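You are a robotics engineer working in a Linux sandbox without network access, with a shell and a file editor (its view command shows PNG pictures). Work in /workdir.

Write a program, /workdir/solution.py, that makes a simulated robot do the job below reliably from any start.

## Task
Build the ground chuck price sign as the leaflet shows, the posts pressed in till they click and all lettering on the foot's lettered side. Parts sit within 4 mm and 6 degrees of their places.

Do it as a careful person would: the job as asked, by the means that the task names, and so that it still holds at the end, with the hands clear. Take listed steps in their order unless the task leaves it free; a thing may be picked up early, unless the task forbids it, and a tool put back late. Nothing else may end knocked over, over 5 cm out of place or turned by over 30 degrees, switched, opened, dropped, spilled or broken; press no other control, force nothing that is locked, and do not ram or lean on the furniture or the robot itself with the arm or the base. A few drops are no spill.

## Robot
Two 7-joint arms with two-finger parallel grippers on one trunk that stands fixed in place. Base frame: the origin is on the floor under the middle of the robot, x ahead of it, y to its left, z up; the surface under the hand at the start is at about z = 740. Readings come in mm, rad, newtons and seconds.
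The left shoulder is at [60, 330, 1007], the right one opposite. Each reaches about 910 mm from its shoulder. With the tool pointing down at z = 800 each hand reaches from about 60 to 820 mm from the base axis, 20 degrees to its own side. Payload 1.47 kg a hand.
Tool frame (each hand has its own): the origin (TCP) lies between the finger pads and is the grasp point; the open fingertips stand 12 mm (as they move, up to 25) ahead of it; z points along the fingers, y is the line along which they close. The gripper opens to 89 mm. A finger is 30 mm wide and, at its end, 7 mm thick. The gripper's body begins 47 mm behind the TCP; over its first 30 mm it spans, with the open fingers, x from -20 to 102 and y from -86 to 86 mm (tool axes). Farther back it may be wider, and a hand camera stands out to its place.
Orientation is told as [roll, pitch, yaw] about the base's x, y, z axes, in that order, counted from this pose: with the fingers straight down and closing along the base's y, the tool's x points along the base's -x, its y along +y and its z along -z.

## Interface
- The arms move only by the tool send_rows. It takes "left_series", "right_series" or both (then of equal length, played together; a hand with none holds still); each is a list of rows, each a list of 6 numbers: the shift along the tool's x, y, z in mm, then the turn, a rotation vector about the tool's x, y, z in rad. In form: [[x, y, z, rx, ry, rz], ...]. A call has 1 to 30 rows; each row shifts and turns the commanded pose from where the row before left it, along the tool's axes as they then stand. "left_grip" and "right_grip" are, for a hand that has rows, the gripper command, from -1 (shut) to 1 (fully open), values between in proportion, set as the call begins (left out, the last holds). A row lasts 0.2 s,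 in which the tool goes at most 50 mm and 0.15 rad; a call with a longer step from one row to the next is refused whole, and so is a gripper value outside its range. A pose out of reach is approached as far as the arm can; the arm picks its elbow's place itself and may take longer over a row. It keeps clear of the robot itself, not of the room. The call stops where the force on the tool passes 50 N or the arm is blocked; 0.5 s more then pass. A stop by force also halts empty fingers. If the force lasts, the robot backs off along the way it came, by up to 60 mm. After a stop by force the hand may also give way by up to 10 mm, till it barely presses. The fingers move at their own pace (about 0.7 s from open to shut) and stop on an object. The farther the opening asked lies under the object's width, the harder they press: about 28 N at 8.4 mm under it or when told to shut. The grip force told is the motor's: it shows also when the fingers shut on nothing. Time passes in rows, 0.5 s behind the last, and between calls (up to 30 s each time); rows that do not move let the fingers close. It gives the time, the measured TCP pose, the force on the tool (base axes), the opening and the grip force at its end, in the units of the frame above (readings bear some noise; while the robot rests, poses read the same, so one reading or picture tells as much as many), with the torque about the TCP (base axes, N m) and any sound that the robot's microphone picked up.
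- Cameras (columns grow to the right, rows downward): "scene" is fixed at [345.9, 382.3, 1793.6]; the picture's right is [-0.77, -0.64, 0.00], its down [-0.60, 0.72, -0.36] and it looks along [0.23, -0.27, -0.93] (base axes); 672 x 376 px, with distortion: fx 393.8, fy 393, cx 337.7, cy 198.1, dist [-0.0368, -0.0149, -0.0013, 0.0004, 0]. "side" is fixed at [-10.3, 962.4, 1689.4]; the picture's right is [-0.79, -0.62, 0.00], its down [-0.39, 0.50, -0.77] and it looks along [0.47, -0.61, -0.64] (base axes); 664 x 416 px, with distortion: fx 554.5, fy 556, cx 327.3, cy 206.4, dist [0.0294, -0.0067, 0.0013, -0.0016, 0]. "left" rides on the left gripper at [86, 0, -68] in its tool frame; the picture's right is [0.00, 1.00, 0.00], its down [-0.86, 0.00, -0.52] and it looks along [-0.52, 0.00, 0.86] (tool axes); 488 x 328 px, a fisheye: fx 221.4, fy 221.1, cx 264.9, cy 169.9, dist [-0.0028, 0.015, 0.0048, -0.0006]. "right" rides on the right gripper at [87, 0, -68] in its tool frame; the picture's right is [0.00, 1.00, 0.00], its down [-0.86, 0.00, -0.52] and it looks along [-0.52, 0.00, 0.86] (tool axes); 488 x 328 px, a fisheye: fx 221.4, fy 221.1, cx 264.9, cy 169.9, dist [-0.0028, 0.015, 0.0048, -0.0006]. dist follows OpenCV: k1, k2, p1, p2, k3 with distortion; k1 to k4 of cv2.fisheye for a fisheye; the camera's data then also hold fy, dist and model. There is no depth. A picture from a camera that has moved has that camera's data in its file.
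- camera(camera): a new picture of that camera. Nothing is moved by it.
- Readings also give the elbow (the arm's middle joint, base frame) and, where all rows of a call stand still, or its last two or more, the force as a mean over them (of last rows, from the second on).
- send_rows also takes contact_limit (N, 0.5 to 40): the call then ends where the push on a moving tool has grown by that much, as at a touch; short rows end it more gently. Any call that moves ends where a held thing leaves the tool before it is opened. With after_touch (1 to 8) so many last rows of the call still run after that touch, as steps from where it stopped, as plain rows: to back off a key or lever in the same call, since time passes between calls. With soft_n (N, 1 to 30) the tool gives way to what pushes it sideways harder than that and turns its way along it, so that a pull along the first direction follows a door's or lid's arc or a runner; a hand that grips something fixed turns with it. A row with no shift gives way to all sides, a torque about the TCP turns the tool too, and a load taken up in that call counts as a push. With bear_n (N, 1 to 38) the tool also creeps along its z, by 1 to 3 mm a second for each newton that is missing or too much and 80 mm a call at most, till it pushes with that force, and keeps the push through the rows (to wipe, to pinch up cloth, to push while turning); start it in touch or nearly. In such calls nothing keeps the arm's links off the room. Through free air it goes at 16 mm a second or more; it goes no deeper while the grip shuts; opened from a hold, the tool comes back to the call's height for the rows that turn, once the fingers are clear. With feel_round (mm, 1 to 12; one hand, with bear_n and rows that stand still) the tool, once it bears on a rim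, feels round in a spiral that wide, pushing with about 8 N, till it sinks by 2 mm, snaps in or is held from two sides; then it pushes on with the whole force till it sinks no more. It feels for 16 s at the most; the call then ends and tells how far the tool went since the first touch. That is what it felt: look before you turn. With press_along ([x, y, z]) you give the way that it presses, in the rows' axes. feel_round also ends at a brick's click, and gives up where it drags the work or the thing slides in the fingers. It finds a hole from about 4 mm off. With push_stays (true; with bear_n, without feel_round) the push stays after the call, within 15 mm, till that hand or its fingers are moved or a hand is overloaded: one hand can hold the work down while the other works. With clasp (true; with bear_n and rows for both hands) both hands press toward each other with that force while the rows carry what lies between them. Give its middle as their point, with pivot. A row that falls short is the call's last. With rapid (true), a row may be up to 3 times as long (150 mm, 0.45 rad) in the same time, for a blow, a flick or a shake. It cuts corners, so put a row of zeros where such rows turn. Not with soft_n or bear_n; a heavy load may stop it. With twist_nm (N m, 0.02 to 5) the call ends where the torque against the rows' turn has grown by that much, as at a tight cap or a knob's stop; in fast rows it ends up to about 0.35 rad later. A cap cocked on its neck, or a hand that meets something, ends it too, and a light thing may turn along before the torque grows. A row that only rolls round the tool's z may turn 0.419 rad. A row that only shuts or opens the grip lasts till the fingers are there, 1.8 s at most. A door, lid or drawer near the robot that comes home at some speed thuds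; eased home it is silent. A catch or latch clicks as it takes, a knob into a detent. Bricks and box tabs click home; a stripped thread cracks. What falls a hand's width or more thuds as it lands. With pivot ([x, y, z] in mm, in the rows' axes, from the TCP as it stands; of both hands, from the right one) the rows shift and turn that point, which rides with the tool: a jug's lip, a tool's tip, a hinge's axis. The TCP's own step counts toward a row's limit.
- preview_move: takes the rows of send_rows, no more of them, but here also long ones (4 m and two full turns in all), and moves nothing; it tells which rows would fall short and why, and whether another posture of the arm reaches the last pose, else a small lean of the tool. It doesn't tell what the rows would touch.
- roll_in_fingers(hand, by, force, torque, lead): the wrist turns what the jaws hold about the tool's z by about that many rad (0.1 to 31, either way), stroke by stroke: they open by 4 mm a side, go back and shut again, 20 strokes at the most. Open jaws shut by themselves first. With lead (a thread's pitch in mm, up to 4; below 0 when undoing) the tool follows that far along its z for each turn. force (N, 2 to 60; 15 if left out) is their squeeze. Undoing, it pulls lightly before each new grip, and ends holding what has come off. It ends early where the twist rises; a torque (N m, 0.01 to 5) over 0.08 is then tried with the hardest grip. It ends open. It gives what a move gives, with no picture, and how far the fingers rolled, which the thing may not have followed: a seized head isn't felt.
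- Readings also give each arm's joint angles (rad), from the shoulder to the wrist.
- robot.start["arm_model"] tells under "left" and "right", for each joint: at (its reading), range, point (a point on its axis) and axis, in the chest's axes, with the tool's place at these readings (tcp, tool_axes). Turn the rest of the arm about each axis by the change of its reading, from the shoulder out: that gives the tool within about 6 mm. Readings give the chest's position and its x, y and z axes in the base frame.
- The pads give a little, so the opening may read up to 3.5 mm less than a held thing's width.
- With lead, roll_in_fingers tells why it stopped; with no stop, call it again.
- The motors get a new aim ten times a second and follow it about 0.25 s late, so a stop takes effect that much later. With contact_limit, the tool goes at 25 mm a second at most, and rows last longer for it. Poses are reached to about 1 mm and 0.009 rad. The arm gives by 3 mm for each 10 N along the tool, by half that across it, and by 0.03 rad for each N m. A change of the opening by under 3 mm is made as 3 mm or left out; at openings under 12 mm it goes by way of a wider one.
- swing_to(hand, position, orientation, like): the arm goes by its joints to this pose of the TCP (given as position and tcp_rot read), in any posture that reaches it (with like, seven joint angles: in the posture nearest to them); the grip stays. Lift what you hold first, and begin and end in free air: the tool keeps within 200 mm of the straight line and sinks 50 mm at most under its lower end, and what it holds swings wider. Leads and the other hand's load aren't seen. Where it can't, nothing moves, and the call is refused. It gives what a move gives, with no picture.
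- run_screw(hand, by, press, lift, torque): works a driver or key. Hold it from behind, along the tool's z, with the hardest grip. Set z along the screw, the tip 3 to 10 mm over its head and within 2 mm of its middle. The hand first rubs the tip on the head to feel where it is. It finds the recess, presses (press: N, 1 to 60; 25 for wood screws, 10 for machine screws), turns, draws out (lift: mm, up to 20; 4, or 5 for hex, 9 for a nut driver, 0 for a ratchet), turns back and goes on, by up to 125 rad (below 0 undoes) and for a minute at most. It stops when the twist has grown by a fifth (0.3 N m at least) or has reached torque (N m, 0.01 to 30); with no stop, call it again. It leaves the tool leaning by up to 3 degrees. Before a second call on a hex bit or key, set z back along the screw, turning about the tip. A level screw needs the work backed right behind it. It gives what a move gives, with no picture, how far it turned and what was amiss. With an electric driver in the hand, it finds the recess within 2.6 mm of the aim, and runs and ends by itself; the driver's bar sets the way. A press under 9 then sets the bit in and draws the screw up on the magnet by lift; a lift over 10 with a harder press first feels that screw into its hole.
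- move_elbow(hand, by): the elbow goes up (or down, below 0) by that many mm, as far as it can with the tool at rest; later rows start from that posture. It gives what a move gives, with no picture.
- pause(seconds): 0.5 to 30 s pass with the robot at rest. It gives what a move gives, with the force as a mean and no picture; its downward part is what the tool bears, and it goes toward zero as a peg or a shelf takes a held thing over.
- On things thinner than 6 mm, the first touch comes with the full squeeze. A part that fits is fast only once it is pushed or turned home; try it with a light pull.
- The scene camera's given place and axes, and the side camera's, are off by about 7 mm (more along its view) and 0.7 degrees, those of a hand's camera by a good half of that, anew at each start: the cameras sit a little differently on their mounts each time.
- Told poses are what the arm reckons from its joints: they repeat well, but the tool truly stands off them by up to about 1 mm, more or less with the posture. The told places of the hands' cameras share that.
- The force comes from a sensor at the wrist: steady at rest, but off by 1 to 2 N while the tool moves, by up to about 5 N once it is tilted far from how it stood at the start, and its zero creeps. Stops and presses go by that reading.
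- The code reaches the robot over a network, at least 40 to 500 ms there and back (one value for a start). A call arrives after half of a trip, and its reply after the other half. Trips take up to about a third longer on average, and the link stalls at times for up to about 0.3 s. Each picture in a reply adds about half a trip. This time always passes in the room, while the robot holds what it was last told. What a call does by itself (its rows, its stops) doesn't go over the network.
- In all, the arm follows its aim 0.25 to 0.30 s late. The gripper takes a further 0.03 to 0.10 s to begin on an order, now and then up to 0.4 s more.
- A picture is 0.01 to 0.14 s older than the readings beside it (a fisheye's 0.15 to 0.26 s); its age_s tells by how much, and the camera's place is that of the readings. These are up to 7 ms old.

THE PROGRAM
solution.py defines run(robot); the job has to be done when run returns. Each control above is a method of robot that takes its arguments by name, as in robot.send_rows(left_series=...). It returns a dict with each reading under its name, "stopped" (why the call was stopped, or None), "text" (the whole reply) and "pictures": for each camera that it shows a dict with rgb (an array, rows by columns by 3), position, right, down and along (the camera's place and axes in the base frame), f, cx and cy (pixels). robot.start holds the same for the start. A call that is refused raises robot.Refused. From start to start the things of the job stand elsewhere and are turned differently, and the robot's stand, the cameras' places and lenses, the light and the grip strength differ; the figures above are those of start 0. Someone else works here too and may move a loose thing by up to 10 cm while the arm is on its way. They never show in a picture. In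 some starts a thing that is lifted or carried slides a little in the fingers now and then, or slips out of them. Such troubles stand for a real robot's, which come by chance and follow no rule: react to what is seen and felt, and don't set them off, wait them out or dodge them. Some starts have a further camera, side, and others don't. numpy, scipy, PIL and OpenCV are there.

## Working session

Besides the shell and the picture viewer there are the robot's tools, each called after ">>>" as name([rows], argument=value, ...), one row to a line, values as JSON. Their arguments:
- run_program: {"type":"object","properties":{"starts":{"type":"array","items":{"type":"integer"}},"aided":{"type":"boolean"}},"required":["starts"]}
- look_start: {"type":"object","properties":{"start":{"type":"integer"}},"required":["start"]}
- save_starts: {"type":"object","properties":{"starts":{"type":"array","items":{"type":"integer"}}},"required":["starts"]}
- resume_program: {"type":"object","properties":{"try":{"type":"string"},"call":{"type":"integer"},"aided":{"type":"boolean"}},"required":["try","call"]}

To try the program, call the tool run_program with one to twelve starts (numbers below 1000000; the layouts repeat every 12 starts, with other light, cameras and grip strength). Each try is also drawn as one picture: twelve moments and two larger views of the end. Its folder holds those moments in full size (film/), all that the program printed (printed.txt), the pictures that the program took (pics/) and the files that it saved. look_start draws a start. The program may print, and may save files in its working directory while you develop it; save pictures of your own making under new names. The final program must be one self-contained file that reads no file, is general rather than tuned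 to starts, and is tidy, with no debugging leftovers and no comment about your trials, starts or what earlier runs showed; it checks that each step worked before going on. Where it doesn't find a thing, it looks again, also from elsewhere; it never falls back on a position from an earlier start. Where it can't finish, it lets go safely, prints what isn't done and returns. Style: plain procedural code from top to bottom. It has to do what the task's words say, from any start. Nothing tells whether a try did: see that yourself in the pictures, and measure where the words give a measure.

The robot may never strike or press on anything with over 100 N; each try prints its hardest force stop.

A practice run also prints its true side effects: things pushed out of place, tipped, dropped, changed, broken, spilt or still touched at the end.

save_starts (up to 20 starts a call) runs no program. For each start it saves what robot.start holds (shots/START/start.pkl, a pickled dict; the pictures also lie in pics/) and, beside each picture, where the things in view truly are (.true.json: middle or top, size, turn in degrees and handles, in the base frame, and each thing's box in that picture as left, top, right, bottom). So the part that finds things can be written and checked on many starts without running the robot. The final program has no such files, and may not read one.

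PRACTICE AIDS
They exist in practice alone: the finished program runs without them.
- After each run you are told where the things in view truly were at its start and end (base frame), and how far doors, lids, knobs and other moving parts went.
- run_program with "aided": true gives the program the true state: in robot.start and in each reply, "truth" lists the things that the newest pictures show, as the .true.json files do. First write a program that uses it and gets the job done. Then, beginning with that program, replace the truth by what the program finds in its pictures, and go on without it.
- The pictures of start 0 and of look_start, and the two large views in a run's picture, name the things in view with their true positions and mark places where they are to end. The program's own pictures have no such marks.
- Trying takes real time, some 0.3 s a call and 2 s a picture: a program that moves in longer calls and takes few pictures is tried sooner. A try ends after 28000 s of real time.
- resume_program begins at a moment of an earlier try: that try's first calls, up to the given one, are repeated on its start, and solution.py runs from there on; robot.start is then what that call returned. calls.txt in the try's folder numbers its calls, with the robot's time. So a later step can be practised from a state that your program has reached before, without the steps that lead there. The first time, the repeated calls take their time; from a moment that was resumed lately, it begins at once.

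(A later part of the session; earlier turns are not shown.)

```bash
cd /workdir && md5sum solution.py sign.py tmp/final_v2.py && ls && wc -l src/*.py
```

```text
54fb25561569da60dde9c3f75e8bbf4c  solution.py
54fb25561569da60dde9c3f75e8bbf4c  sign.py
54fb25561569da60dde9c3f75e8bbf4c  tmp/final_v2.py
__pycache__
build.py
dev.py
edit.py
hooks.py
inject.json
inject.py
lg
lgs
lib0.py
pics
py
runs
shots
sign.py
solution.py
src
start0
tmp
vis0.py
wrap.py
   132 src/a_geometry.py
   114 src/b_shapes.py
   194 src/c_camera.py
   329 src/d_finding.py
   289 src/e_arms.py
   214 src/f_planning.py
   390 src/g_looking.py
   371 src/h_handling.py
   161 src/i_job.py
  2194 total
```

```bash
cd /workdir && cat src/g_*.py
```

```text
# ---------------------------------------------------------------- reading the lettering

# The signs that tiles may bear, and the lines GROUND CHUCK, PRICE PER POUND and SPECIAL.
TILE_SIGNS = '$3.98467'
TILE_ART = """
    .....++..... ............ ............ ............ ............ ............ ............ ............
    .....##..... ............ ............ ............ ............ ............ ............ ............
    ...+####.... ..++++++++.. ............ ....+##+.... ...+####+... ....+++..... ....+##+.... ..########..
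    ..+######+.. ..########+. ............ ..+######... ..+######+.. ...+##+..... ...######+.. ..########..
    ..###++###.. ..+#######+. ............ ..###++###.. ..###.+###.. ...###...... ..###++##+.. ..##+++###..
    ..##+..+##+. ......+###.. ............ ..###..+##.. ..##+..+##.. ...##+...... ..##+..###.. ..++...##+..
    ..##+...##+. .....+###... ............ ..##+..+##.. ..##+..+##.. ..+##+...... ..##+..+++.. ......+##+..
    ..###....... ....+###.... ............ ..##+..+##+. ..###..###.. ..###....... ..##++++.... ......+##...
    ..+###+..... ....####+... ............ ..###..###+. ..+######... .+##+..+++.. ..#######... ......###...
    ...+####+... .....++##+.. ............ ..+#######+. ...######... .+##+..##+.. ..#######+.. ......##+...
    .....####+.. .......+##.. ............ ...#######+. ..###++##+.. .###+++###.. ..###..###.. .....+##+...
    ......+###.. ........##+. ............ ....++++##+. ..##+..+##.. .#########+. ..##+..+##.. .....###....
    .+##...+##+. ..++....##+. ............ ..+++..+##+. ..##+..+##.. .++#######+. ..##+..+##.. .....##+....
    .+##+...##+. ..###..+##+. ............ ..###..+##+. ..##+..+##.. ....+++###+. ..##+..###.. ....+##+....
    ..###++###+. ..###..+##.. .....##..... ..+##++###.. ..###++###.. .......###.. ..###++###.. ....###.....
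    ..+######+.. ..+######+.. ....+##+.... ...######+.. ..+######+.. .......###.. ...######+.. ....###.....
    ...+####+... ...+#####... .....##..... ....####+... ...+####+... .......+#+.. ....+##+.... ...+##+.....
    .....##..... .....++..... ............ ............ ............ ............ ............ ............
    .....++..... ............ ............ ............ ............ ............ ............ ............"""
LINE_ART = {'panel': """
    ####+.+######..######..##..+##.+##+.+##.+#####+.....+####+..##..+#+.##+..##..+####+..##.+#
    +..++.+#+..##++##..##+.##..+##.####++##.##+..##+...+#+..++..##..+#+.##+..##.+#+..++..##+#+
    ++###.+#####+.+##..+#+.##..+##.+#######.##+..##+...+#+......#######.##+..##.+#+......####+
    +.+##.###.##+.+##..###+##+.+##.###.####.##+..##+...+##..+#..##..+##.##+..##.+##..++..##++#
    ####+.+#+..##..######..+#####..##+..###.######+.....+####+..##..+#+..#####+..+####+..##..+""", 'rail': """
    .+####+####++#++###++####...####+####++####...####++####.##.##+##.##+####+
    .+#+#####+####+#+.+++#+.....##+####+..##+##+..##+####++#+##.##+#####+#+.##
    .+####+####+####+...+##+....####+###+.+####...####+##..#+#+.##+#####+#+.#+
    .+#+...##+#++#+##++++#+.....##...##+..+#+#+...##...+#++#+##+##+#++##+#+.#+
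    .+#....#+.#++#.+##+.+###+...#+...+###+++.++...#+....+##+..+##..++.++.+#++.""", 'flag': """
    ####+++######+####+++.#######++##..+####..+##+..
    #++++.###.+##+###+....##+..++.###..#####+..##+..
    ####+.######+.+###+...##+.....+##..##+###.+##+..
    +++##+###.....+##.....##+..++.+##.+######++##+..
    ####+++#+.....+##++++.+##+##+.+#++###++##++#####"""}
INKED = {'tile': 0.1, 'foot': 0.15, 'rail': 0.13, 'panel': 0.13, 'flag': 0.08}  # a lettered face's least contrast


def face_in(view, item, T):
    """The lettered area of a thing at pose T: its brightness (NaN where hidden) and the pixels it gets per mm."""
    half, low, high = item.shape.text
    depth = item.shape.boxes[0][4, 1] + 0.4
    points = put(T, np.array([[x, -depth, z] for z in range(high, low - 1, -1) for x in range(-half, half + 1)]))
    eye = camera_of(view)[:3, 3]
    pixels = project(view, put(inv(camera_of(view)), points))
    screens = np.concatenate([placed(T, item.shape.boxes), screens_near(item, [eye], S.things)])
    shown = in_picture(view, pixels) & ~blocked(eye, points, screens) & ~blocked(eye, points, view.robot, 2.5)
    brightness = np.where(shown, np.log(sample(view.rgb, pixels)[:, 1] + 0.03), np.nan).reshape(high - low + 1, -1)
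    slopes = [np.diff(pixels.reshape(*brightness.shape, 2), axis=axis).mean((0, 1)) for axis in (0, 1)]
    return Record(brightness=brightness, shown=shown.mean(), detail=np.linalg.svd(slopes)[1][1])


def best_face(views, item, T):
    """The best sight of the face that is the lettered one at pose T, or None if no view shows it well."""
    faces = [face_in(view, item, T) for view in views]
    faces = [f for f in faces if f.detail > 0.5 and f.shown > (0.8 if item.kind == 'tile' else 0.33)]
    return max(faces, key=lambda f: f.detail * f.shown ** 4, default=None)


def strokes(face):
    """A face's brightness without its slow changes along the lines of text."""
    shown = np.isfinite(face.brightness)
    total, count = (ndimage.uniform_filter1d(v, 21, 1) for v in (np.where(shown, face.brightness, 0), 1.0 * shown))
    return face.brightness - total / np.maximum(count, 1e-3)


def likeness(face, rows, dark_to_light='.+#'):
    """How well a face's marks match a drawing, at the best of small shifts."""
    shown = np.isfinite(face.brightness)

    def marks(picture):
        fine, broad = (ndimage.gaussian_filter(np.where(shown, picture, 0), blur)[shown]
                       / ndimage.gaussian_filter(1.0 * shown, blur)[shown] for blur in (1, 6))
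        return unit(fine - broad)

    drawn = cv2.resize(np.array([[dark_to_light.index(c) for c in row] for row in rows], float), shown.shape[::-1])
    seen = marks(np.exp(face.brightness))
    return max(seen @ marks(ndimage.shift(drawn, by, order=0, mode='nearest')) for by in product(range(-2, 3), repeat=2))


def read_glyph(face):
    """The sign on a tile's face, or None if it is not plain to read."""
    scores = [likeness(face, TILE_ART.split()[k::len(TILE_SIGNS)], '#+.') for k in range(len(TILE_SIGNS))]
    second, best = np.sort(scores)[-2:]
    return TILE_SIGNS[np.argmax(scores)] if best > 0.75 and 1 - best < 0.75 * (1 - second) else None


def head_over_heels(item):
    return pose(item.shape.middle, np.pi * Y) @ pose(-item.shape.middle)


def turn_frame(item, half_turn):
    """Notes that a thing lies the other way round than was thought."""
    item.T, item.home = item.T @ half_turn, item.home @ half_turn
    for held in S.held.values():
        if held and held.item is item:
            held.grip = half_turn @ held.grip


def read_lettering(item, views):
    """Learns what the views tell about which face of a thing is lettered, which way up, and with what."""
    faces = [best_face(views, item, T) for T in (item.T, item.T @ FACING_AWAY)]
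    if not any(faces):
        return
    front, back = (np.nanstd(strokes(face)) if face else INKED[item.kind] for face in faces)
    if back > front:
        turn_frame(item, FACING_AWAY)
        item.sign = None
    item.sided, face = True, faces[int(back > front)]
    if item.sign or face is None or max(front, back) < INKED[item.kind]:
        return
    if item.kind == 'tile':
        item.sign = read_glyph(face)
    elif item.kind in LINE_ART:
        rows = LINE_ART[item.kind].split()
        upright = likeness(face, rows)
        inverted = likeness(face, [row[::-1] for row in rows[::-1]]) if item.kind != 'flag' else 0
        if max(upright, inverted) > 0.55:
            turn_frame(item, UPRIGHT if upright > inverted else head_over_heels(item))
            item.sign = item.kind
    else:
        item.sign = item.kind


# ---------------------------------------------------------------- looking round

# Where a hand takes pictures of the table: how far ahead and to its own side, how far it turns inward and leans ahead.
STATIONS = (((400, 0, 0, 0), (400, 260, 0, 0), (420, 500, 0, 0), (620, 490, 0, 0), (620, 260, 0, 0), (620, 50, 0, 0),
             (680, 70, 0, 0.45), (700, 330, 0, 0.45)),
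            ((470, 130, 0.5, 0), (640, 160, 1.3, 0), (700, 400, 1.0, 0.3), (520, 600, 0.8, 0.2), (330, 380, 0.3, 0)),
            ((330, 60, -0.6, 0), (560, 30, -1.2, 0.2), (560, 330, -0.7, 0.3), (600, 480, 2.0, 0), (560, 150, 2.4, 0)))
# How many things of each kind to look for; kinds that look alike are sought together.
STOCK = ({'leaflet': 1}, {'panel': 1}, {'spare panel': 1}, {'flag': 1}, {'tile': 12}, {'bar': 1, 'rail': 1},
         {'tile holder': 2, 'post holder': 1})


def look(*hands):
    """Fresh views from the cameras of these hands."""
    act('pause', seconds=0.5)
    robot = np.concatenate([arm_boxes(hand, loaded=False) for hand in HANDS])
    return [make_view(hand, S.robot.camera(camera=hand)['pictures'][hand], tool_now(hand), robot) for hand in hands]


def tour():
    """Views of the table from high up, by one free hand after the other; each tour takes other stations."""
    views = []
    for hand in [hand for hand in HANDS if not S.held[hand]]:
        side = np.sign(S.arm[hand].points[1, 1])
        park(OTHER[hand])
        set_gap(hand, OPEN)
        tools = np.array([pose([x, side * y, 1010], -side * turn * Z) @ pose(turn=(0.09 - lean) * Y) @ POINTING_DOWN
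                          for x, y, turn, lean in STATIONS[S.tours % len(STATIONS)]])
        q, reached = inverse(hand, tools)
        for posture in q[reached]:
            if path := find_path(hand, posture, surroundings(hand)):
                follow(hand, path)
                views += look(hand)
        park(hand)
    S.tours += 1
    return views


def of_kind(*kinds):
    return [t for t in S.things if t.kind in kinds]


def is_built_in(item):
    return any(item is part for part in S.sign)


def is_held(item):
    return any(held and held.item is item for held in S.held.values())


def loose(kind):
    return [t for t in of_kind(kind) if not is_built_in(t)]


def others_than(item):
    return [t for t in S.things if t is not item]


def is_still_there(item, views):
    same = best_fit(best_views(views, item), [thing(item.kind, item.T)], others_than(item), ON_TABLE, (2, 2))
    return same.seen < 12 or same.quality > 0.6 * min(item.quality, 0.6) and norm(middle_of(same) - middle_of(item)) < 4


def add_holder(item, views):
    """If an upright panel or flag stands in a holder, notes the holder and sets the part in its middle."""
    kind = item.kind.split()[-1] + ' holder'
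    nearby = [thing(kind, holder_under(item, kind).T @ pose(across * Y)) for across in (0, -9, 9)]
    holder = best_fit(best_views(views, item), nearby, S.things, ON_TABLE, (8, 5, 3, 2, 2))
    if holder.quality > 0.3:
        item.T = holder.T @ pose(RESTS[item.kind][0][1] * Z)
        S.things += [holder] if has_room(holder, S.things) else []


def follow_foot(space):
    """Moves the sign to where its foot is seen, if the foot matches better there than where it was."""
    others = [t for t in S.things if not is_built_in(t)]
    if found := find(space, ['foot'], others, 0.3):
        best = best_fit(best_views(space.views, found), [thing('foot', S.foot.T), found], others, ON_TABLE)
        T = best.T if best.T[:3, 0] @ S.foot.T[:3, 0] > 0 else best.T @ FACING_AWAY
        for part in S.sign[::-1]:
            part.T = T @ inv(S.foot.T) @ part.T


def take_stock(views):
    """Brings the list of things up to date with these views; returns the space that they show."""
    S.things = [t for t in S.things if is_built_in(t) or is_held(t) or is_still_there(t, views)]
    zone = table_zone(views)
    space = scan(views, zone)
    follow_foot(space)
    for counts in STOCK:
        while (kinds := [kind for kind in counts if len(of_kind(kind)) < counts[kind]]) and (
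                item := find(space, kinds, S.things, 0 if 'leaflet' in counts else 0.38)):
            S.things.append(item)
            if item.kind == 'leaflet' and item.T[0, 1] < 0:
                item.T = item.T @ FACING_AWAY
            if item.kind in ('panel', 'spare panel', 'flag') and item.T[2, 2] > 0.9:
                add_holder(item, views)
    for holder in of_kind('post holder') if len(of_kind('post')) < 2 else ():
        for post in posts_in(holder, views, S.things)[:2]:
            if post.quality > 0.28 and len(of_kind('post')) < 2 and has_room(post, of_kind('post')):
                S.things.append(post)
    for heights in (space, scan(views, zone, POST_TOPS)) if len(of_kind('post')) < 2 else ():
        while len(of_kind('post')) < 2 and (item := find(heights, ['post'], S.things, 0.4)):
            S.things.append(item)
    return space


def first_look():
    """Learns how the cameras sit and see, and finds the foot and everything else."""
    S.views += tour()
    S.first_views = S.first_views or list(S.views)
    for hand in HANDS:
        own = [view for view in S.views if view.hand == hand]
        S.mount[hand] = find_mount(own, gap_now(hand))
        S.table_colour[hand] = table_colour(own)
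    for view in S.views:
        view.labels = None
    S.foot = find(scan(S.views, table_zone(S.views)), ['foot'], [], 0.15)
    if not S.foot:
        raise Setback('the foot was not found')
    true_up_mounts(S.views, S.foot)
    S.things, S.sign = [S.foot], [S.foot]
    take_stock(S.views)


def merit(item):
    """How well a match may stand for a part that was lost: less where nothing has changed since the first tour."""
    as_before = surface_shows(['as before'], best_views(S.views, item), item, skin_of(item), others_than(item))
    return item.quality * (1 - 0.6 * as_before.sum() / (len(as_before) + 1))


def search(kind):
    """Looks over the table anew. Unless that plainly shows a further part of the given kind, it also looks for one
    that lies askew, on the table or on the sign; such a match is passed over the next time."""
    S.views, known = S.views[-20:] + tour(), loose(kind)
    space, S.missing = take_stock(S.views), None
    found = [t for t in loose(kind) if all(t is not k for k in known)]
    if kind not in RESTS or any(merit(t) > 0.6 for t in found):
        return
    others = [t for t in S.things if all(t is not f for f in found)]
    round_sign = scan(S.views, S.foot.T[:2, 3] + np.array([[-200], [200]]), layers=62)
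    matches = [match for where in (space, round_sign) for match in find_fallen(where, kind, others + S.guessed)]
    _, item = max(matches, key=lambda match: match[0], default=(0, None))
    if item and all(merit(item) > 1.15 * merit(t) if has_room(item, [t]) else item.quality > 1.1 * t.quality for t in found):
        S.things, S.guessed = others + [item], S.guessed + [thing(kind, item.T)]
    else:
        S.guessed = []


def face_points(item):
    half, low, high = item.shape.text
    return put(item.T, np.array(list(product((-half, 0, half), [-item.shape.boxes[0][4, 1] - 1], (low, high)))))


def view_of(hands, points, facing, cone, distances=(190, 300), **options):
    """Takes the first of these hands that can see the points to a viewpoint, and returns that hand."""
    for hand in hands:
        path = plan_view(hand, points, facing, cone, distances, **options)
        if path:
            follow(hand, path)
            return hand
    return None


def on_the_table(item, T):
    """A pose lowered or raised till the thing touches the table."""
    return pose((TABLE - put(T, corners(item.shape.boxes))[:, 2].min()) * Z) @ T


def end_for_end(item):
    """Half turns after which a part looks much the same; a post's black plug may not show against what is behind it."""
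    if item.kind == 'post':
        return [pose(plug * Z) @ head_over_heels(item) for plug in (0, 22)]
    return [head_over_heels(item)] * (item.kind not in ('foot', 'panel') and not item.sign)


def settle(item, views):
    """Fits a resting thing to close views, also moved, turned about or leaning; returns how well it fits."""
    others = others_than(item)
    holders = [t for t in others if 'holder' in t.kind and distance_to(item.T[:3, 3], boxes_of([t]))[0] < 0]
    if holders and stands_raised(item):
        fit(views, [([item, holders[0]], (1.5, 1.5, 0.01, 1e-4, 1e-4, 0.02))], others, (5, 3, 2, 2))
        best = best_fit(views, [thing(item.kind, item.T)], others, (1, 1, 0.01, 0.005, 0.005, 0.005))
    else:
        poses = [about_middle(item, pose(turn=a * Z)) for a in (0, 0.12, -0.12)]
        poses += [item.T @ turn for turn in end_for_end(item)]
        around = middle_of(item)[:2] + np.array([[-1], [1]]) * (item.shape.size.max() / 2 + 110)
        poses += [rival.T for rival in [find(scan(views, around), [item.kind], others)] if rival]
        best = best_fit(views, [thing(item.kind, T) for T in poses], others, ON_TABLE, (8, 5, 3, 2, 2))
        leans = [about_middle(best, pose(turn=best.T[:3, :3] @ (a * axis))) for a in (0.25, -0.25)
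                 for axis in (X, Y, Z) if abs(best.T[2, :3] @ axis) < 0.7]
        leaning = best_fit(views, [thing(item.kind, T) for T in [best.T, item.T] + [on_the_table(best, T) for T in leans]],
                           others, ANYHOW, (8, 5, 3, 2, 2))
        if leaning.quality > 1.15 * best.quality + 0.03:
            best = leaning
            best.T = max(best.T, on_the_table(best, best.T), key=lambda T: T[2, 3])
    best.quality *= item is S.foot or has_room(best, S.sign, 7)
    if best.quality > 0.3:
        if norm(step_between(item.T, best.T)[3:]) > 0.5:
            item.sign, item.sided = None, False
        item.T, item.quality = best.T, best.quality
    return best.quality


def refit_neighbours(item, views):
    """Sets the places of the things that lie close round a part by close views of it."""
    for other in others_than(item):
        if not is_built_in(other) and 2 < clearance(boxes_of([other]), boxes_of([item]), 50) < 45:
            same = best_fit(views, [thing(other.kind, other.T)], others_than(other), (2, 2, 0.01, 1e-4, 1e-4, 0.02), (4, 3, 2, 2))
            if same.quality > 0.4 and same.seen > 25:
                other.T = same.T


def forget(item, views=()):
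    """Notes that a thing is not where it was, and that older views of the table no longer hold."""
    if item is not S.foot:
        S.things, S.sign = others_than(item), [part for part in S.sign if part is not item]
    S.views, S.tours, S.missing = list(views), 0, item.kind
    S.unpressed = None if item is S.unpressed else S.unpressed


def nearest_hands(point):
    return sorted(HANDS, key=lambda hand: norm(S.arm[hand].points[1] - point))


def examine(item):
    """Looks closely at a resting thing until its pose is certain, and reads it if a camera can get to its face."""
    middle = middle_of(item)
    hands = nearest_hands(middle)
    toward = unit((S.arm[hands[0]].points[1] - middle) * [1, 1, 0])
    if item.shape.text and abs(item.T[2, 1]) < 0.5:
        toward = item.T[:3, 1] * np.sign(item.T[:3, 1] @ toward)
    top = corners(boxes_of([item])[:1])
    top = top[top[:, 2] >= middle[2]] + 2 * Z
    views, quality = [], 0.0
    for turn in (0.7, -0.7, 0, 1.6, -1.6, np.pi):
        hand = view_of(hands, top, Z + pose(turn=turn * Z)[:3, :3] @ toward, 0.4)
        views += look(hand) if hand else []
        if hand and len(views) > 1:
            quality = settle(item, views)
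            if quality > 0.45 or quality < 0.3 and len(views) > 2:
                break
    if quality < 0.3 and len(views) > 1:
        forget(item, views)
        raise Setback(f'the {item.kind} is not where it was')
    if norm(middle_of(item) - middle) > 30:
        S.views = []
        raise Setback(f'the {item.kind} has moved')
    if len(views) > 1:
        refit_neighbours(item, views)
    if item.shape.text:
        if not item.sided and item.T[:3, 1] @ (toward + Z) > 0:
            turn_frame(item, FACING_AWAY)
        read_lettering(item, views)
        for _ in range(2):
            if item.sign or item.T[2, 1] > 0.5:
                break
            hand = view_of(hands, face_points(item), 0.6 * Z - item.T[:3, 1], 0.45, (165, 240))
            read_lettering(item, look(hand) if hand else [])
```

```bash
cd /workdir && cat src/h_*.py
```

```text
# ---------------------------------------------------------------- handling parts

IN_FINGERS = (4, 1, 4, 0.012, 0.1, 0.007)  # how far a held part may be off, in the tool's axes
SIGN_DOUBT = (1.0, 1.0, 0.01, 1e-4, 1e-4, 0.005)
TOOL_DOUBT = (0.8, 0.004)
# Tries at setting a part into an opening: how far aside of the aim, and with how many newtons.
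PROBES = ((0, 0, 8), (0, 0, 11), (0, 1.5, 13), (0, -1.5, 13), (1.8, 0, 13), (-1.8, 0, 13))


def creep(hand, goal, limit):
    """Moves slowly in a straight line and stops at a touch of `limit` newtons."""
    return straight(hand, goal, 5.0, contact_limit=limit)


def edge_in(hand, goal, limit):
    """Brings open fingers round a part, and tells whether they got there."""
    if not creep(hand, goal, limit) and norm(step_between(tool_now(hand), goal)[:3]) > 1.8:
        creep(hand, goal, limit)
    return norm(step_between(tool_now(hand), goal)[:3]) < 3.5


def close_on(hand, item, grip, width, skew=0.0):
    """Shuts the fingers, and tells whether they have found a part of that width."""
    set_gap(hand, 0)
    if width - 4.5 < gap_now(hand) < width + 2.5 + 30 * abs(skew):
        S.held[hand] = Record(item=item, grip=grip, width=width, misses=0)
    return S.held[hand] is not None


def let_go(hand, spare=SPARE_GAP):
    width, S.held[hand] = S.held[hand].width, None
    set_gap(hand, width + spare)


def get_clear(hand):
    """Draws a hand back from whatever it is close to."""
    tool, boxes, fixed = tool_now(hand), load_boxes(hand), surroundings(hand)
    if clearance(placed(tool, boxes), fixed) < 15:
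        way = max((Z, -tool[:3, 2], unit(Z - tool[:3, 2])),
                  key=lambda w: clearance(placed(pose(np.outer((10, 25, 60), w)) @ tool, boxes), fixed).sum())
        creep(hand, pose(60 * way) @ tool, 12)


def shut_empty(hand):
    """Shuts the fingers, after raising them over anything that may stand between them."""
    for _ in range(4):
        if clearance(placed(tool_now(hand), hand_boxes(0)[:2]), obstacles()) < 10:
            creep(hand, pose(45 * Z) @ tool_now(hand), 12)
    set_gap(hand, 0)
    if gap_now(hand) > 3:
        set_gap(hand, gap_now(hand) + SPARE_GAP)
        raise Setback(f'something is between the fingers of the {hand} hand')


def touch_top(item, point, way=0 * Z):
    """Sets shut fingertips down on a part, with room to go on along a way; returns that hand, or None."""
    headings = heading_of(item) + np.arange(8) * np.pi / 4
    options = []
    for hand in HANDS:
        outward = unit((point - S.arm[hand].points[1]) * [1, 1, 0])
        leans = np.repeat([0 * Z] + [angle * pose(turn=aside * Z)[:3, :3] @ np.cross(outward, Z)
                                     for angle, aside in product((0.2, 0.35, 0.5, 0.65), (0, -0.8, 0.8, np.pi))], 8, axis=0)
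        tools = pose(point, leans) @ pose(turn=np.outer(np.resize(headings, len(leans)), Z)) @ POINTING_DOWN @ pose(-tip(0) * Z)
        coming, going = (postures(hand, tools, line, hand_boxes(0), obstacles(item), 1) for line in (40 * Z, way))
        cost = coming.cost + going.cost + 12 * norm(leans, axis=1) + effort(hand, coming.outer)
        options += [(cost[k], hand, tools[k], coming.outer[k]) for k in cheapest(cost, 1)]
    if not options:
        return None
    _, hand, tool, posture = min(options, key=lambda option: option[0])
    shut_empty(hand)
    travel(hand, posture)
    straight(hand, pose(40 * Z) @ tool)
    if not creep(hand, pose(-9 * Z) @ tool, 4):
        forget(item)
        raise Setback(f'the fingers felt no {item.kind}')
    return hand


def bearing_down(hand, force):
    return {'bear_n': force, 'press_along': (-tool_now(hand)[2, :3]).tolist()}


def lift_off(hand):
    """Takes a hand up from a press. The second move takes up what the arm had given under the load."""
    above = pose(40 * Z) @ tool_now(hand)
    straight(hand, above, 20)
    straight(hand, above)


def drag(item):
    """Draws a part that no grip fits on into open room, with the fingertips on its top."""
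    boxes, fixed, middle = boxes_of([item]), boxes_of(others_than(item)), put(item.T, item.shape.boxes[0][:3, 3])[0]
    column = middle + np.arange(200)[:, None] * Z
    top = column[distance_to(column, boxes).min(1) > 0][0]
    headings = heading_of(item) + np.arange(24) * np.pi / 12
    ways = np.array([length * np.array([np.cos(a), np.sin(a), 0]) for length in (20, 45, 80, 130, 190, 260) for a in headings])
    room = clearance(placed(pose(ways[:, None] * np.linspace(0, 1, 11)[:, None] + Z), boxes), fixed, 35)
    jammed = np.maximum(0, np.minimum(room[:, 0], 0) - room.min(1))
    astray = np.maximum(0, abs(middle + ways - [520, 0, 0])[:, :2] - [170, 440]).sum(1)
    ways = ways[cheapest(6 * jammed - room[:, -1] + norm(ways, axis=1) / 10 + astray / 3, 40)]
    helpful = (way for way in ways if can_pick(item, pose(way) @ item.T, round_about(item)))
    for way in chain(helpful, ways):
        if hand := touch_top(item, top, way):
            shift(hand, way, 6, **bearing_down(hand, 6))
            lift_off(hand)
            item.T, S.views = pose(way) @ item.T, []
            return
    raise Setback(f'no hand can reach the {item.kind}')


def pick_up(item, plan):
    """Takes a resting part and lifts it. One that stays askew in the fingers counts as missed, and is laid down again."""
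    hand, grip, rise = plan.hand, S.grips[item.kind].T[plan.index], rise_for(item) * Z
    set_gap(hand, plan.width + plan.spare)
    travel(hand, plan.posture)
    seen = best_fit(look(hand), [thing(item.kind, item.T)], others_than(item), (2, 2, 0.01, 1e-4, 1e-4, 0.01))
    if seen.seen > 12 and (seen.quality < 0.25 or norm(middle_of(seen) - middle_of(item)) > 5):
        raise Setback(f'the {item.kind} has moved')
    item.home, S.views = about_middle(seen, pose(turn=plan.skew * Z)), []
    goal = item.home @ grip
    straight(hand, pose(rise) @ goal)
    got_there = edge_in(hand, goal, 6)
    item.bumps = 0 if got_there else item.bumps + 1
    if not (got_there and close_on(hand, item, grip, plan.width, plan.skew)):
        set_gap(hand, plan.width + plan.spare)
        shift(hand, rise)
        raise Setback(f'the {hand} hand missed the {item.kind}')
    held = S.held[hand]
    if plan.skew and gap_now(hand) > plan.width + 1.2:
        item.home, held.width, held.misses = seen.T, gap_now(hand), 2
    held.grip = inv(item.home) @ tool_now(hand)
    if creep(hand, pose(rise) @ goal, 20):
        raise Setback(f'the {item.kind} caught on something')


def squared(item, grip):
    """A grip with the part flat and centred between the pads."""
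    closing, at = np.round(grip[:3, 1]), grip[:3, 3]
    square = pose(turn=np.cross(grip[:3, 1], closing)) @ grip
    square[:3, 3] = at - closing * ((at - item.shape.middle) @ closing)
    return square


def measure_held(hand, views):
    """Finds how a part sits in the fingers, in which it may have slid a little, or a lot."""
    held, tool = S.held[hand], tool_now(hand)
    pads, grip = pose((tip(held.width) - 8) * Z), squared(held.item, held.grip)
    little = [np.eye(4)] + [T for s in (1, -1) for T in (pose(7 * s * X), pose(7 * s * Z), pose(turn=0.15 * s * Y))]
    a_lot = [pose([x, 0, z], a * Y) for x, z, a in product((0, -12, 12, -24, 24), (0, -12, 12), (0, -0.25, 0.25, -0.5, 0.5))]
    for slides, least in ((little, 0.38), (a_lot, 0.25)):
        poses = [tool @ pads @ slide @ inv(pads) @ inv(grip) for slide in slides]
        best = best_fit(views, [thing(held.item.kind, T) for T in poses], others_than(held.item), IN_FINGERS, (8, 5, 3, 2, 2), tool)
        if best.quality > least:
            held.item.T, held.grip = best.T, inv(best.T) @ tool
            break
    return best.quality


def show(hand):
    """Holds a part's lettered face before the other hand's camera, and reads it."""
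    held, item = S.held[hand], S.held[hand].item
    toward = unit(np.array([-0.1, -np.sign(S.arm[hand].points[1, 1]), 0.3]))
    T = meeting_poses(item)
    cost = unhandiness(hand, T @ held.grip) ** 2 + 3 * (1 + T[:, :3, 1] @ toward)
    k = cheapest(cost, 80)
    rated = postures(hand, T[k] @ held.grip, 0 * Z, load_boxes(hand), obstacles(), 35)
    held.misses += 1
    for n in cheapest(rated.cost + cost[k] + effort(hand, rated.inner), 12)[held.misses - 1::3]:
        travel(hand, rated.inner[n])
        if view_of([OTHER[hand]], face_points(item), -item.T[:3, 1], 0.5, (170, 230)):
            break
    views = look(*HANDS)
    measure_held(hand, views)
    read_lettering(item, views)
    if item.sign:
        held.misses = 0


def hand_over(giver, plan):
    """Passes the held part to the other hand."""
    held, taker = S.held[giver], OTHER[giver]
    item = held.item
    set_gap(taker, plan.width + SPARE_GAP)
    travel(giver, plan.giving)
    travel(taker, plan.taking, make_way=False)
    measure_held(giver, look(*HANDS))
    if room_for_two(held.grip, held.width, Record(T=plan.grip[None], width=np.array([plan.width])))[0] < 1:
        raise Setback(f'the {item.kind} has slid in the fingers')
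    goal = item.T @ plan.grip
    straight(taker, goal @ pose(-RISE * Z))
    if not (edge_in(taker, goal, 5) and close_on(taker, item, plan.grip, plan.width)):
        set_gap(taker, plan.width + SPARE_GAP)
        straight(taker, goal @ pose(-RISE * Z))
        held.misses += 1
        raise Setback(f'the {taker} hand missed the {item.kind}')
    let_go(giver)
    straight(giver, tool_now(giver) @ pose(-60 * Z))


def set_down(hand, goal):
    """Lowers the tool till its load rests; if that stops on the rim of a holder's pocket, it feels about."""
    for *offset, force in PROBES:
        creep(hand, pose([*offset, -3]) @ goal, force / 2)
        height = tool_now(hand)[2, 3] - goal[2, 3]
        if height < 6:
            return
        straight(hand, pose([*offset, height + 5]) @ goal)


def lay_down(hand, at_home):
    """Lays the held part on a free spot within easy reach, or back where it was."""
    held, item = S.held[hand], S.held[hand].item
    rests = np.array([resting(item.kind, rest @ flip, TABLE) for rest in (ON_FACE, ON_SIDE, UPRIGHT) for flip in (UPRIGHT, FACING_AWAY)])
    rests = rests[(rests @ held.grip)[:, 2, 2] < -0.3]
    spots = np.array([pose([x, y, 0], a * Z) for x, y, a in product((380, 440, 500), range(-400, 401, 50), np.arange(8) * np.pi / 4)])
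    T = np.concatenate([item.home[None], (spots[:, None] @ rests).reshape(-1, 4, 4)])
    middles = put(T, item.shape.middle)[:, 0]
    room = clearance(placed(T, item.shape.boxes), obstacles()[len(ROOM):], 70)
    cost = np.where(room > 20, abs(middles - [440, 0, TABLE]) @ [0.004, 0.002, 0.2] - room / 25, np.inf)
    cost[0] = -10 if at_home else 10
    k = np.union1d(cheapest(cost, 200), [0])
    rated = postures(hand, T[k] @ held.grip, RISE * Z, finger_room(held.width, 8), obstacles(), -1.5)
    for n in cheapest(rated.cost + cost[k], 1):
        travel(hand, rated.outer[n])
        set_down(hand, T[k[n]] @ held.grip)
        break
    else:
        creep(hand, pose((TABLE - tool_now(hand)[2, 3]) * Z) @ tool_now(hand), 4)
    let_go(hand, 8)
    shift(hand, RISE * Z)
    item.T, S.views = on_the_table(item, item.T) if item.T[2, 3] < TABLE else item.T, []


def measure_sign(views):
    """Fits the sign, as far as it is built, to the views; returns how well it fits."""
    fit(views, [(S.sign, SIGN_DOUBT)], S.things, (5, 4, 3, 2, 2), TOOL_DOUBT)
    return sum(t.quality * t.seen for t in S.sign) / (sum(t.seen for t in S.sign) + 1e-6)


def seated_pose(seat, height):
    return S.foot.T @ pose(height * Z) @ seat


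def height_over(item, seat):
    return (inv(S.foot.T @ seat) @ item.T)[2, 3]


def take_aim(hand, plan):
    """Measures the sign and the held part with both cameras, and checks that the plan still holds."""
    views = look(*HANDS)
    if measure_sign(views) < 0.2:
        forget(S.foot)
        raise Setback('the sign is not where it was')
    measure_held(hand, views)
    slide = step_between(plan.grip, S.held[hand].grip)
    if norm(slide[:3]) > 6 or norm(slide[3:]) > 0.12:
        raise Setback(f'the {S.held[hand].item.kind} has slid in the fingers')


def sign_front():
    """The level direction from the sign toward the robot."""
    return -S.foot.T[:3, 1] * np.sign(S.foot.T[0, 1])


def watch(hand, item, plan):
    """Brings the free hand's camera to where it sees the part enter its seat, across the sight of the other camera."""
    held, entry = S.held[hand], seated_pose(plan.seat, SEATS[item.kind][1] + 3)
    half = item.shape.boxes[0][4, :3]
    points = put(entry, np.array(list(product((-half[0], half[0]), (-half[1] - 4, half[1] + 4), (0, 12)))))
    lowered = np.concatenate([np.concatenate([link_boxes(hand, q[None])[0], placed(forward(hand, q[None])[0][0], load_boxes(hand))])
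                              for q in (plan.inner, (plan.inner + plan.outer) / 2)])
    screens = np.concatenate([obstacles(), link_boxes(hand, plan.outer[None])[0], placed(entry @ held.grip, hand_boxes(held.width))])
    distances = (170, 260) if half[0] < 60 else (220, 300)
    along, front = S.foot.T[:3, 0], sign_front()
    along = along * np.sign(along @ S.arm[OTHER[hand]].points[1])
    sights = [(2 * along + front + Z, 0.55), (-2 * along + front + Z, 0.55)] * int(abs(held.grip[0, 1]) > 0.5)
    return any(view_of([OTHER[hand]], points, facing, cone, distances, extra=lowered, screens=screens)
               for facing, cone in sights + [(2 * front + Z, 0.7), (front + Z, 1.2)])


def put_in(hand, plan):
    """Lowers the held part into its seat and lets it go there."""
    held, item = S.held[hand], S.held[hand].item
    entry = SEATS[item.kind][1]

    def tool_at(height, offset=(0, 0)):
        return seated_pose(pose([*offset, 0]) @ plan.seat, height) @ held.grip

    S.placing, S.clicks = Record(item=item, seat=plan.seat, has_fallen=True), 0
    travel(hand, plan.outer)
    watch(hand, item, plan)
    take_aim(hand, plan)
    straight(hand, tool_at(arrival(item.kind)), 20)
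    for *offset, force in PROBES:
        creep(hand, tool_at(entry + 8), 8)
        take_aim(hand, plan)
        creep(hand, tool_at(entry + 6, offset), 8)
        creep(hand, tool_at(-6, offset), force)
        if height_over(item, plan.seat) < 4.5:
            break
        straight(hand, pose((entry + 8 - height_over(item, plan.seat)) * Z) @ tool_now(hand), 15)
    else:
        straight(hand, tool_at(arrival(item.kind)), 20)
        held.misses += 1
        forget(S.foot)
        raise Setback(f'the {item.kind} did not go in')
    S.placing.has_fallen = False
    let_go(hand, plan.spare)
    shift(hand, arrival(item.kind) * Z, 25)
    if clearance(arm_boxes(hand), boxes_of([item])) < 12:
        get_clear(hand)


def views_of_sign(points, distances=(190, 280)):
    """Views of a piece of the sign from the robot's side, one from the left and one from the right."""
    views = []
    for hand in HANDS:
        park(hand)
        set_gap(hand, OPEN)
    for side in (1, -1):
        hand = view_of(nearest_hands(points.mean(0)), points, 2.5 * sign_front() + Z + side * S.foot.T[:3, 0], 0.5, distances)
        views += look(hand) if hand else []
    return views


def seen_at_seat(item, seat, views, has_fallen=False):
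    """The best match for a part in or over its seat, and whether that is in the seat."""
    measure_sign(views)
    heights = range(0, SEATS[item.kind][1] + 8 if has_fallen else 7, 6)
    doubt = (1.5, 1, 2, 0.004 if item.kind in ('rail', 'bar') else 0.02, 0.02, 0.02)
    best = best_fit(views, [thing(item.kind, seated_pose(seat, height)) for height in heights], others_than(item), doubt,
                    frame=S.foot.T)
    error = step_between(seated_pose(seat, 0), best.T)
    return best, best.quality > (0.33 if has_fallen else 0.22) and norm(error[:3]) < 3.8 and norm(error[3:]) < 0.08


def check_seat(item, seat, has_fallen):
    """Adds a part that has left the hand over the sign to the sign, if it is seen in its seat."""
    item.T, S.things, S.placing = seated_pose(seat, 0), others_than(item) + [item], None
    views = look(*HANDS)
    best, is_seated = seen_at_seat(item, seat, views, has_fallen)
    if not is_seated:
        views = views_of_sign(corners(boxes_of([item])[:1]) + 15 * sign_front())
        best, is_seated = seen_at_seat(item, seat, views, has_fallen)
    if not is_seated:
        item.T = best.T
        if best.quality < (0.4 if has_fallen else 0.25):
            forget(item, views)
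        raise Setback(f'the {item.kind} is not in its seat')
    item.T = seated_pose(seat, 0)
    S.sign.append(item)
    S.unpressed = item if item.kind == 'post' and not S.clicks else None


def press_home(post):
    """Presses on a post's top with shut fingers until it clicks."""
    hand = touch_top(post, put(post.T, post.shape.size * Z)[0])
    if hand is None:
        raise Setback('no hand can press the post')
    for force in (20, 29, 38, 38):
        if not S.clicks:
            act('send_rows', **{hand + '_series': [[0.0] * 6] * 10}, **bearing_down(hand, force))
    lift_off(hand)
    if not S.clicks:
        post.tried.append(('press', hand))
        if sum(what == 'press' for what, _ in post.tried) < 3:
            raise Setback('the post did not click')
        print('Not sure: a post was pressed as hard as the hand may, but no click was heard.')
    S.unpressed = None
```

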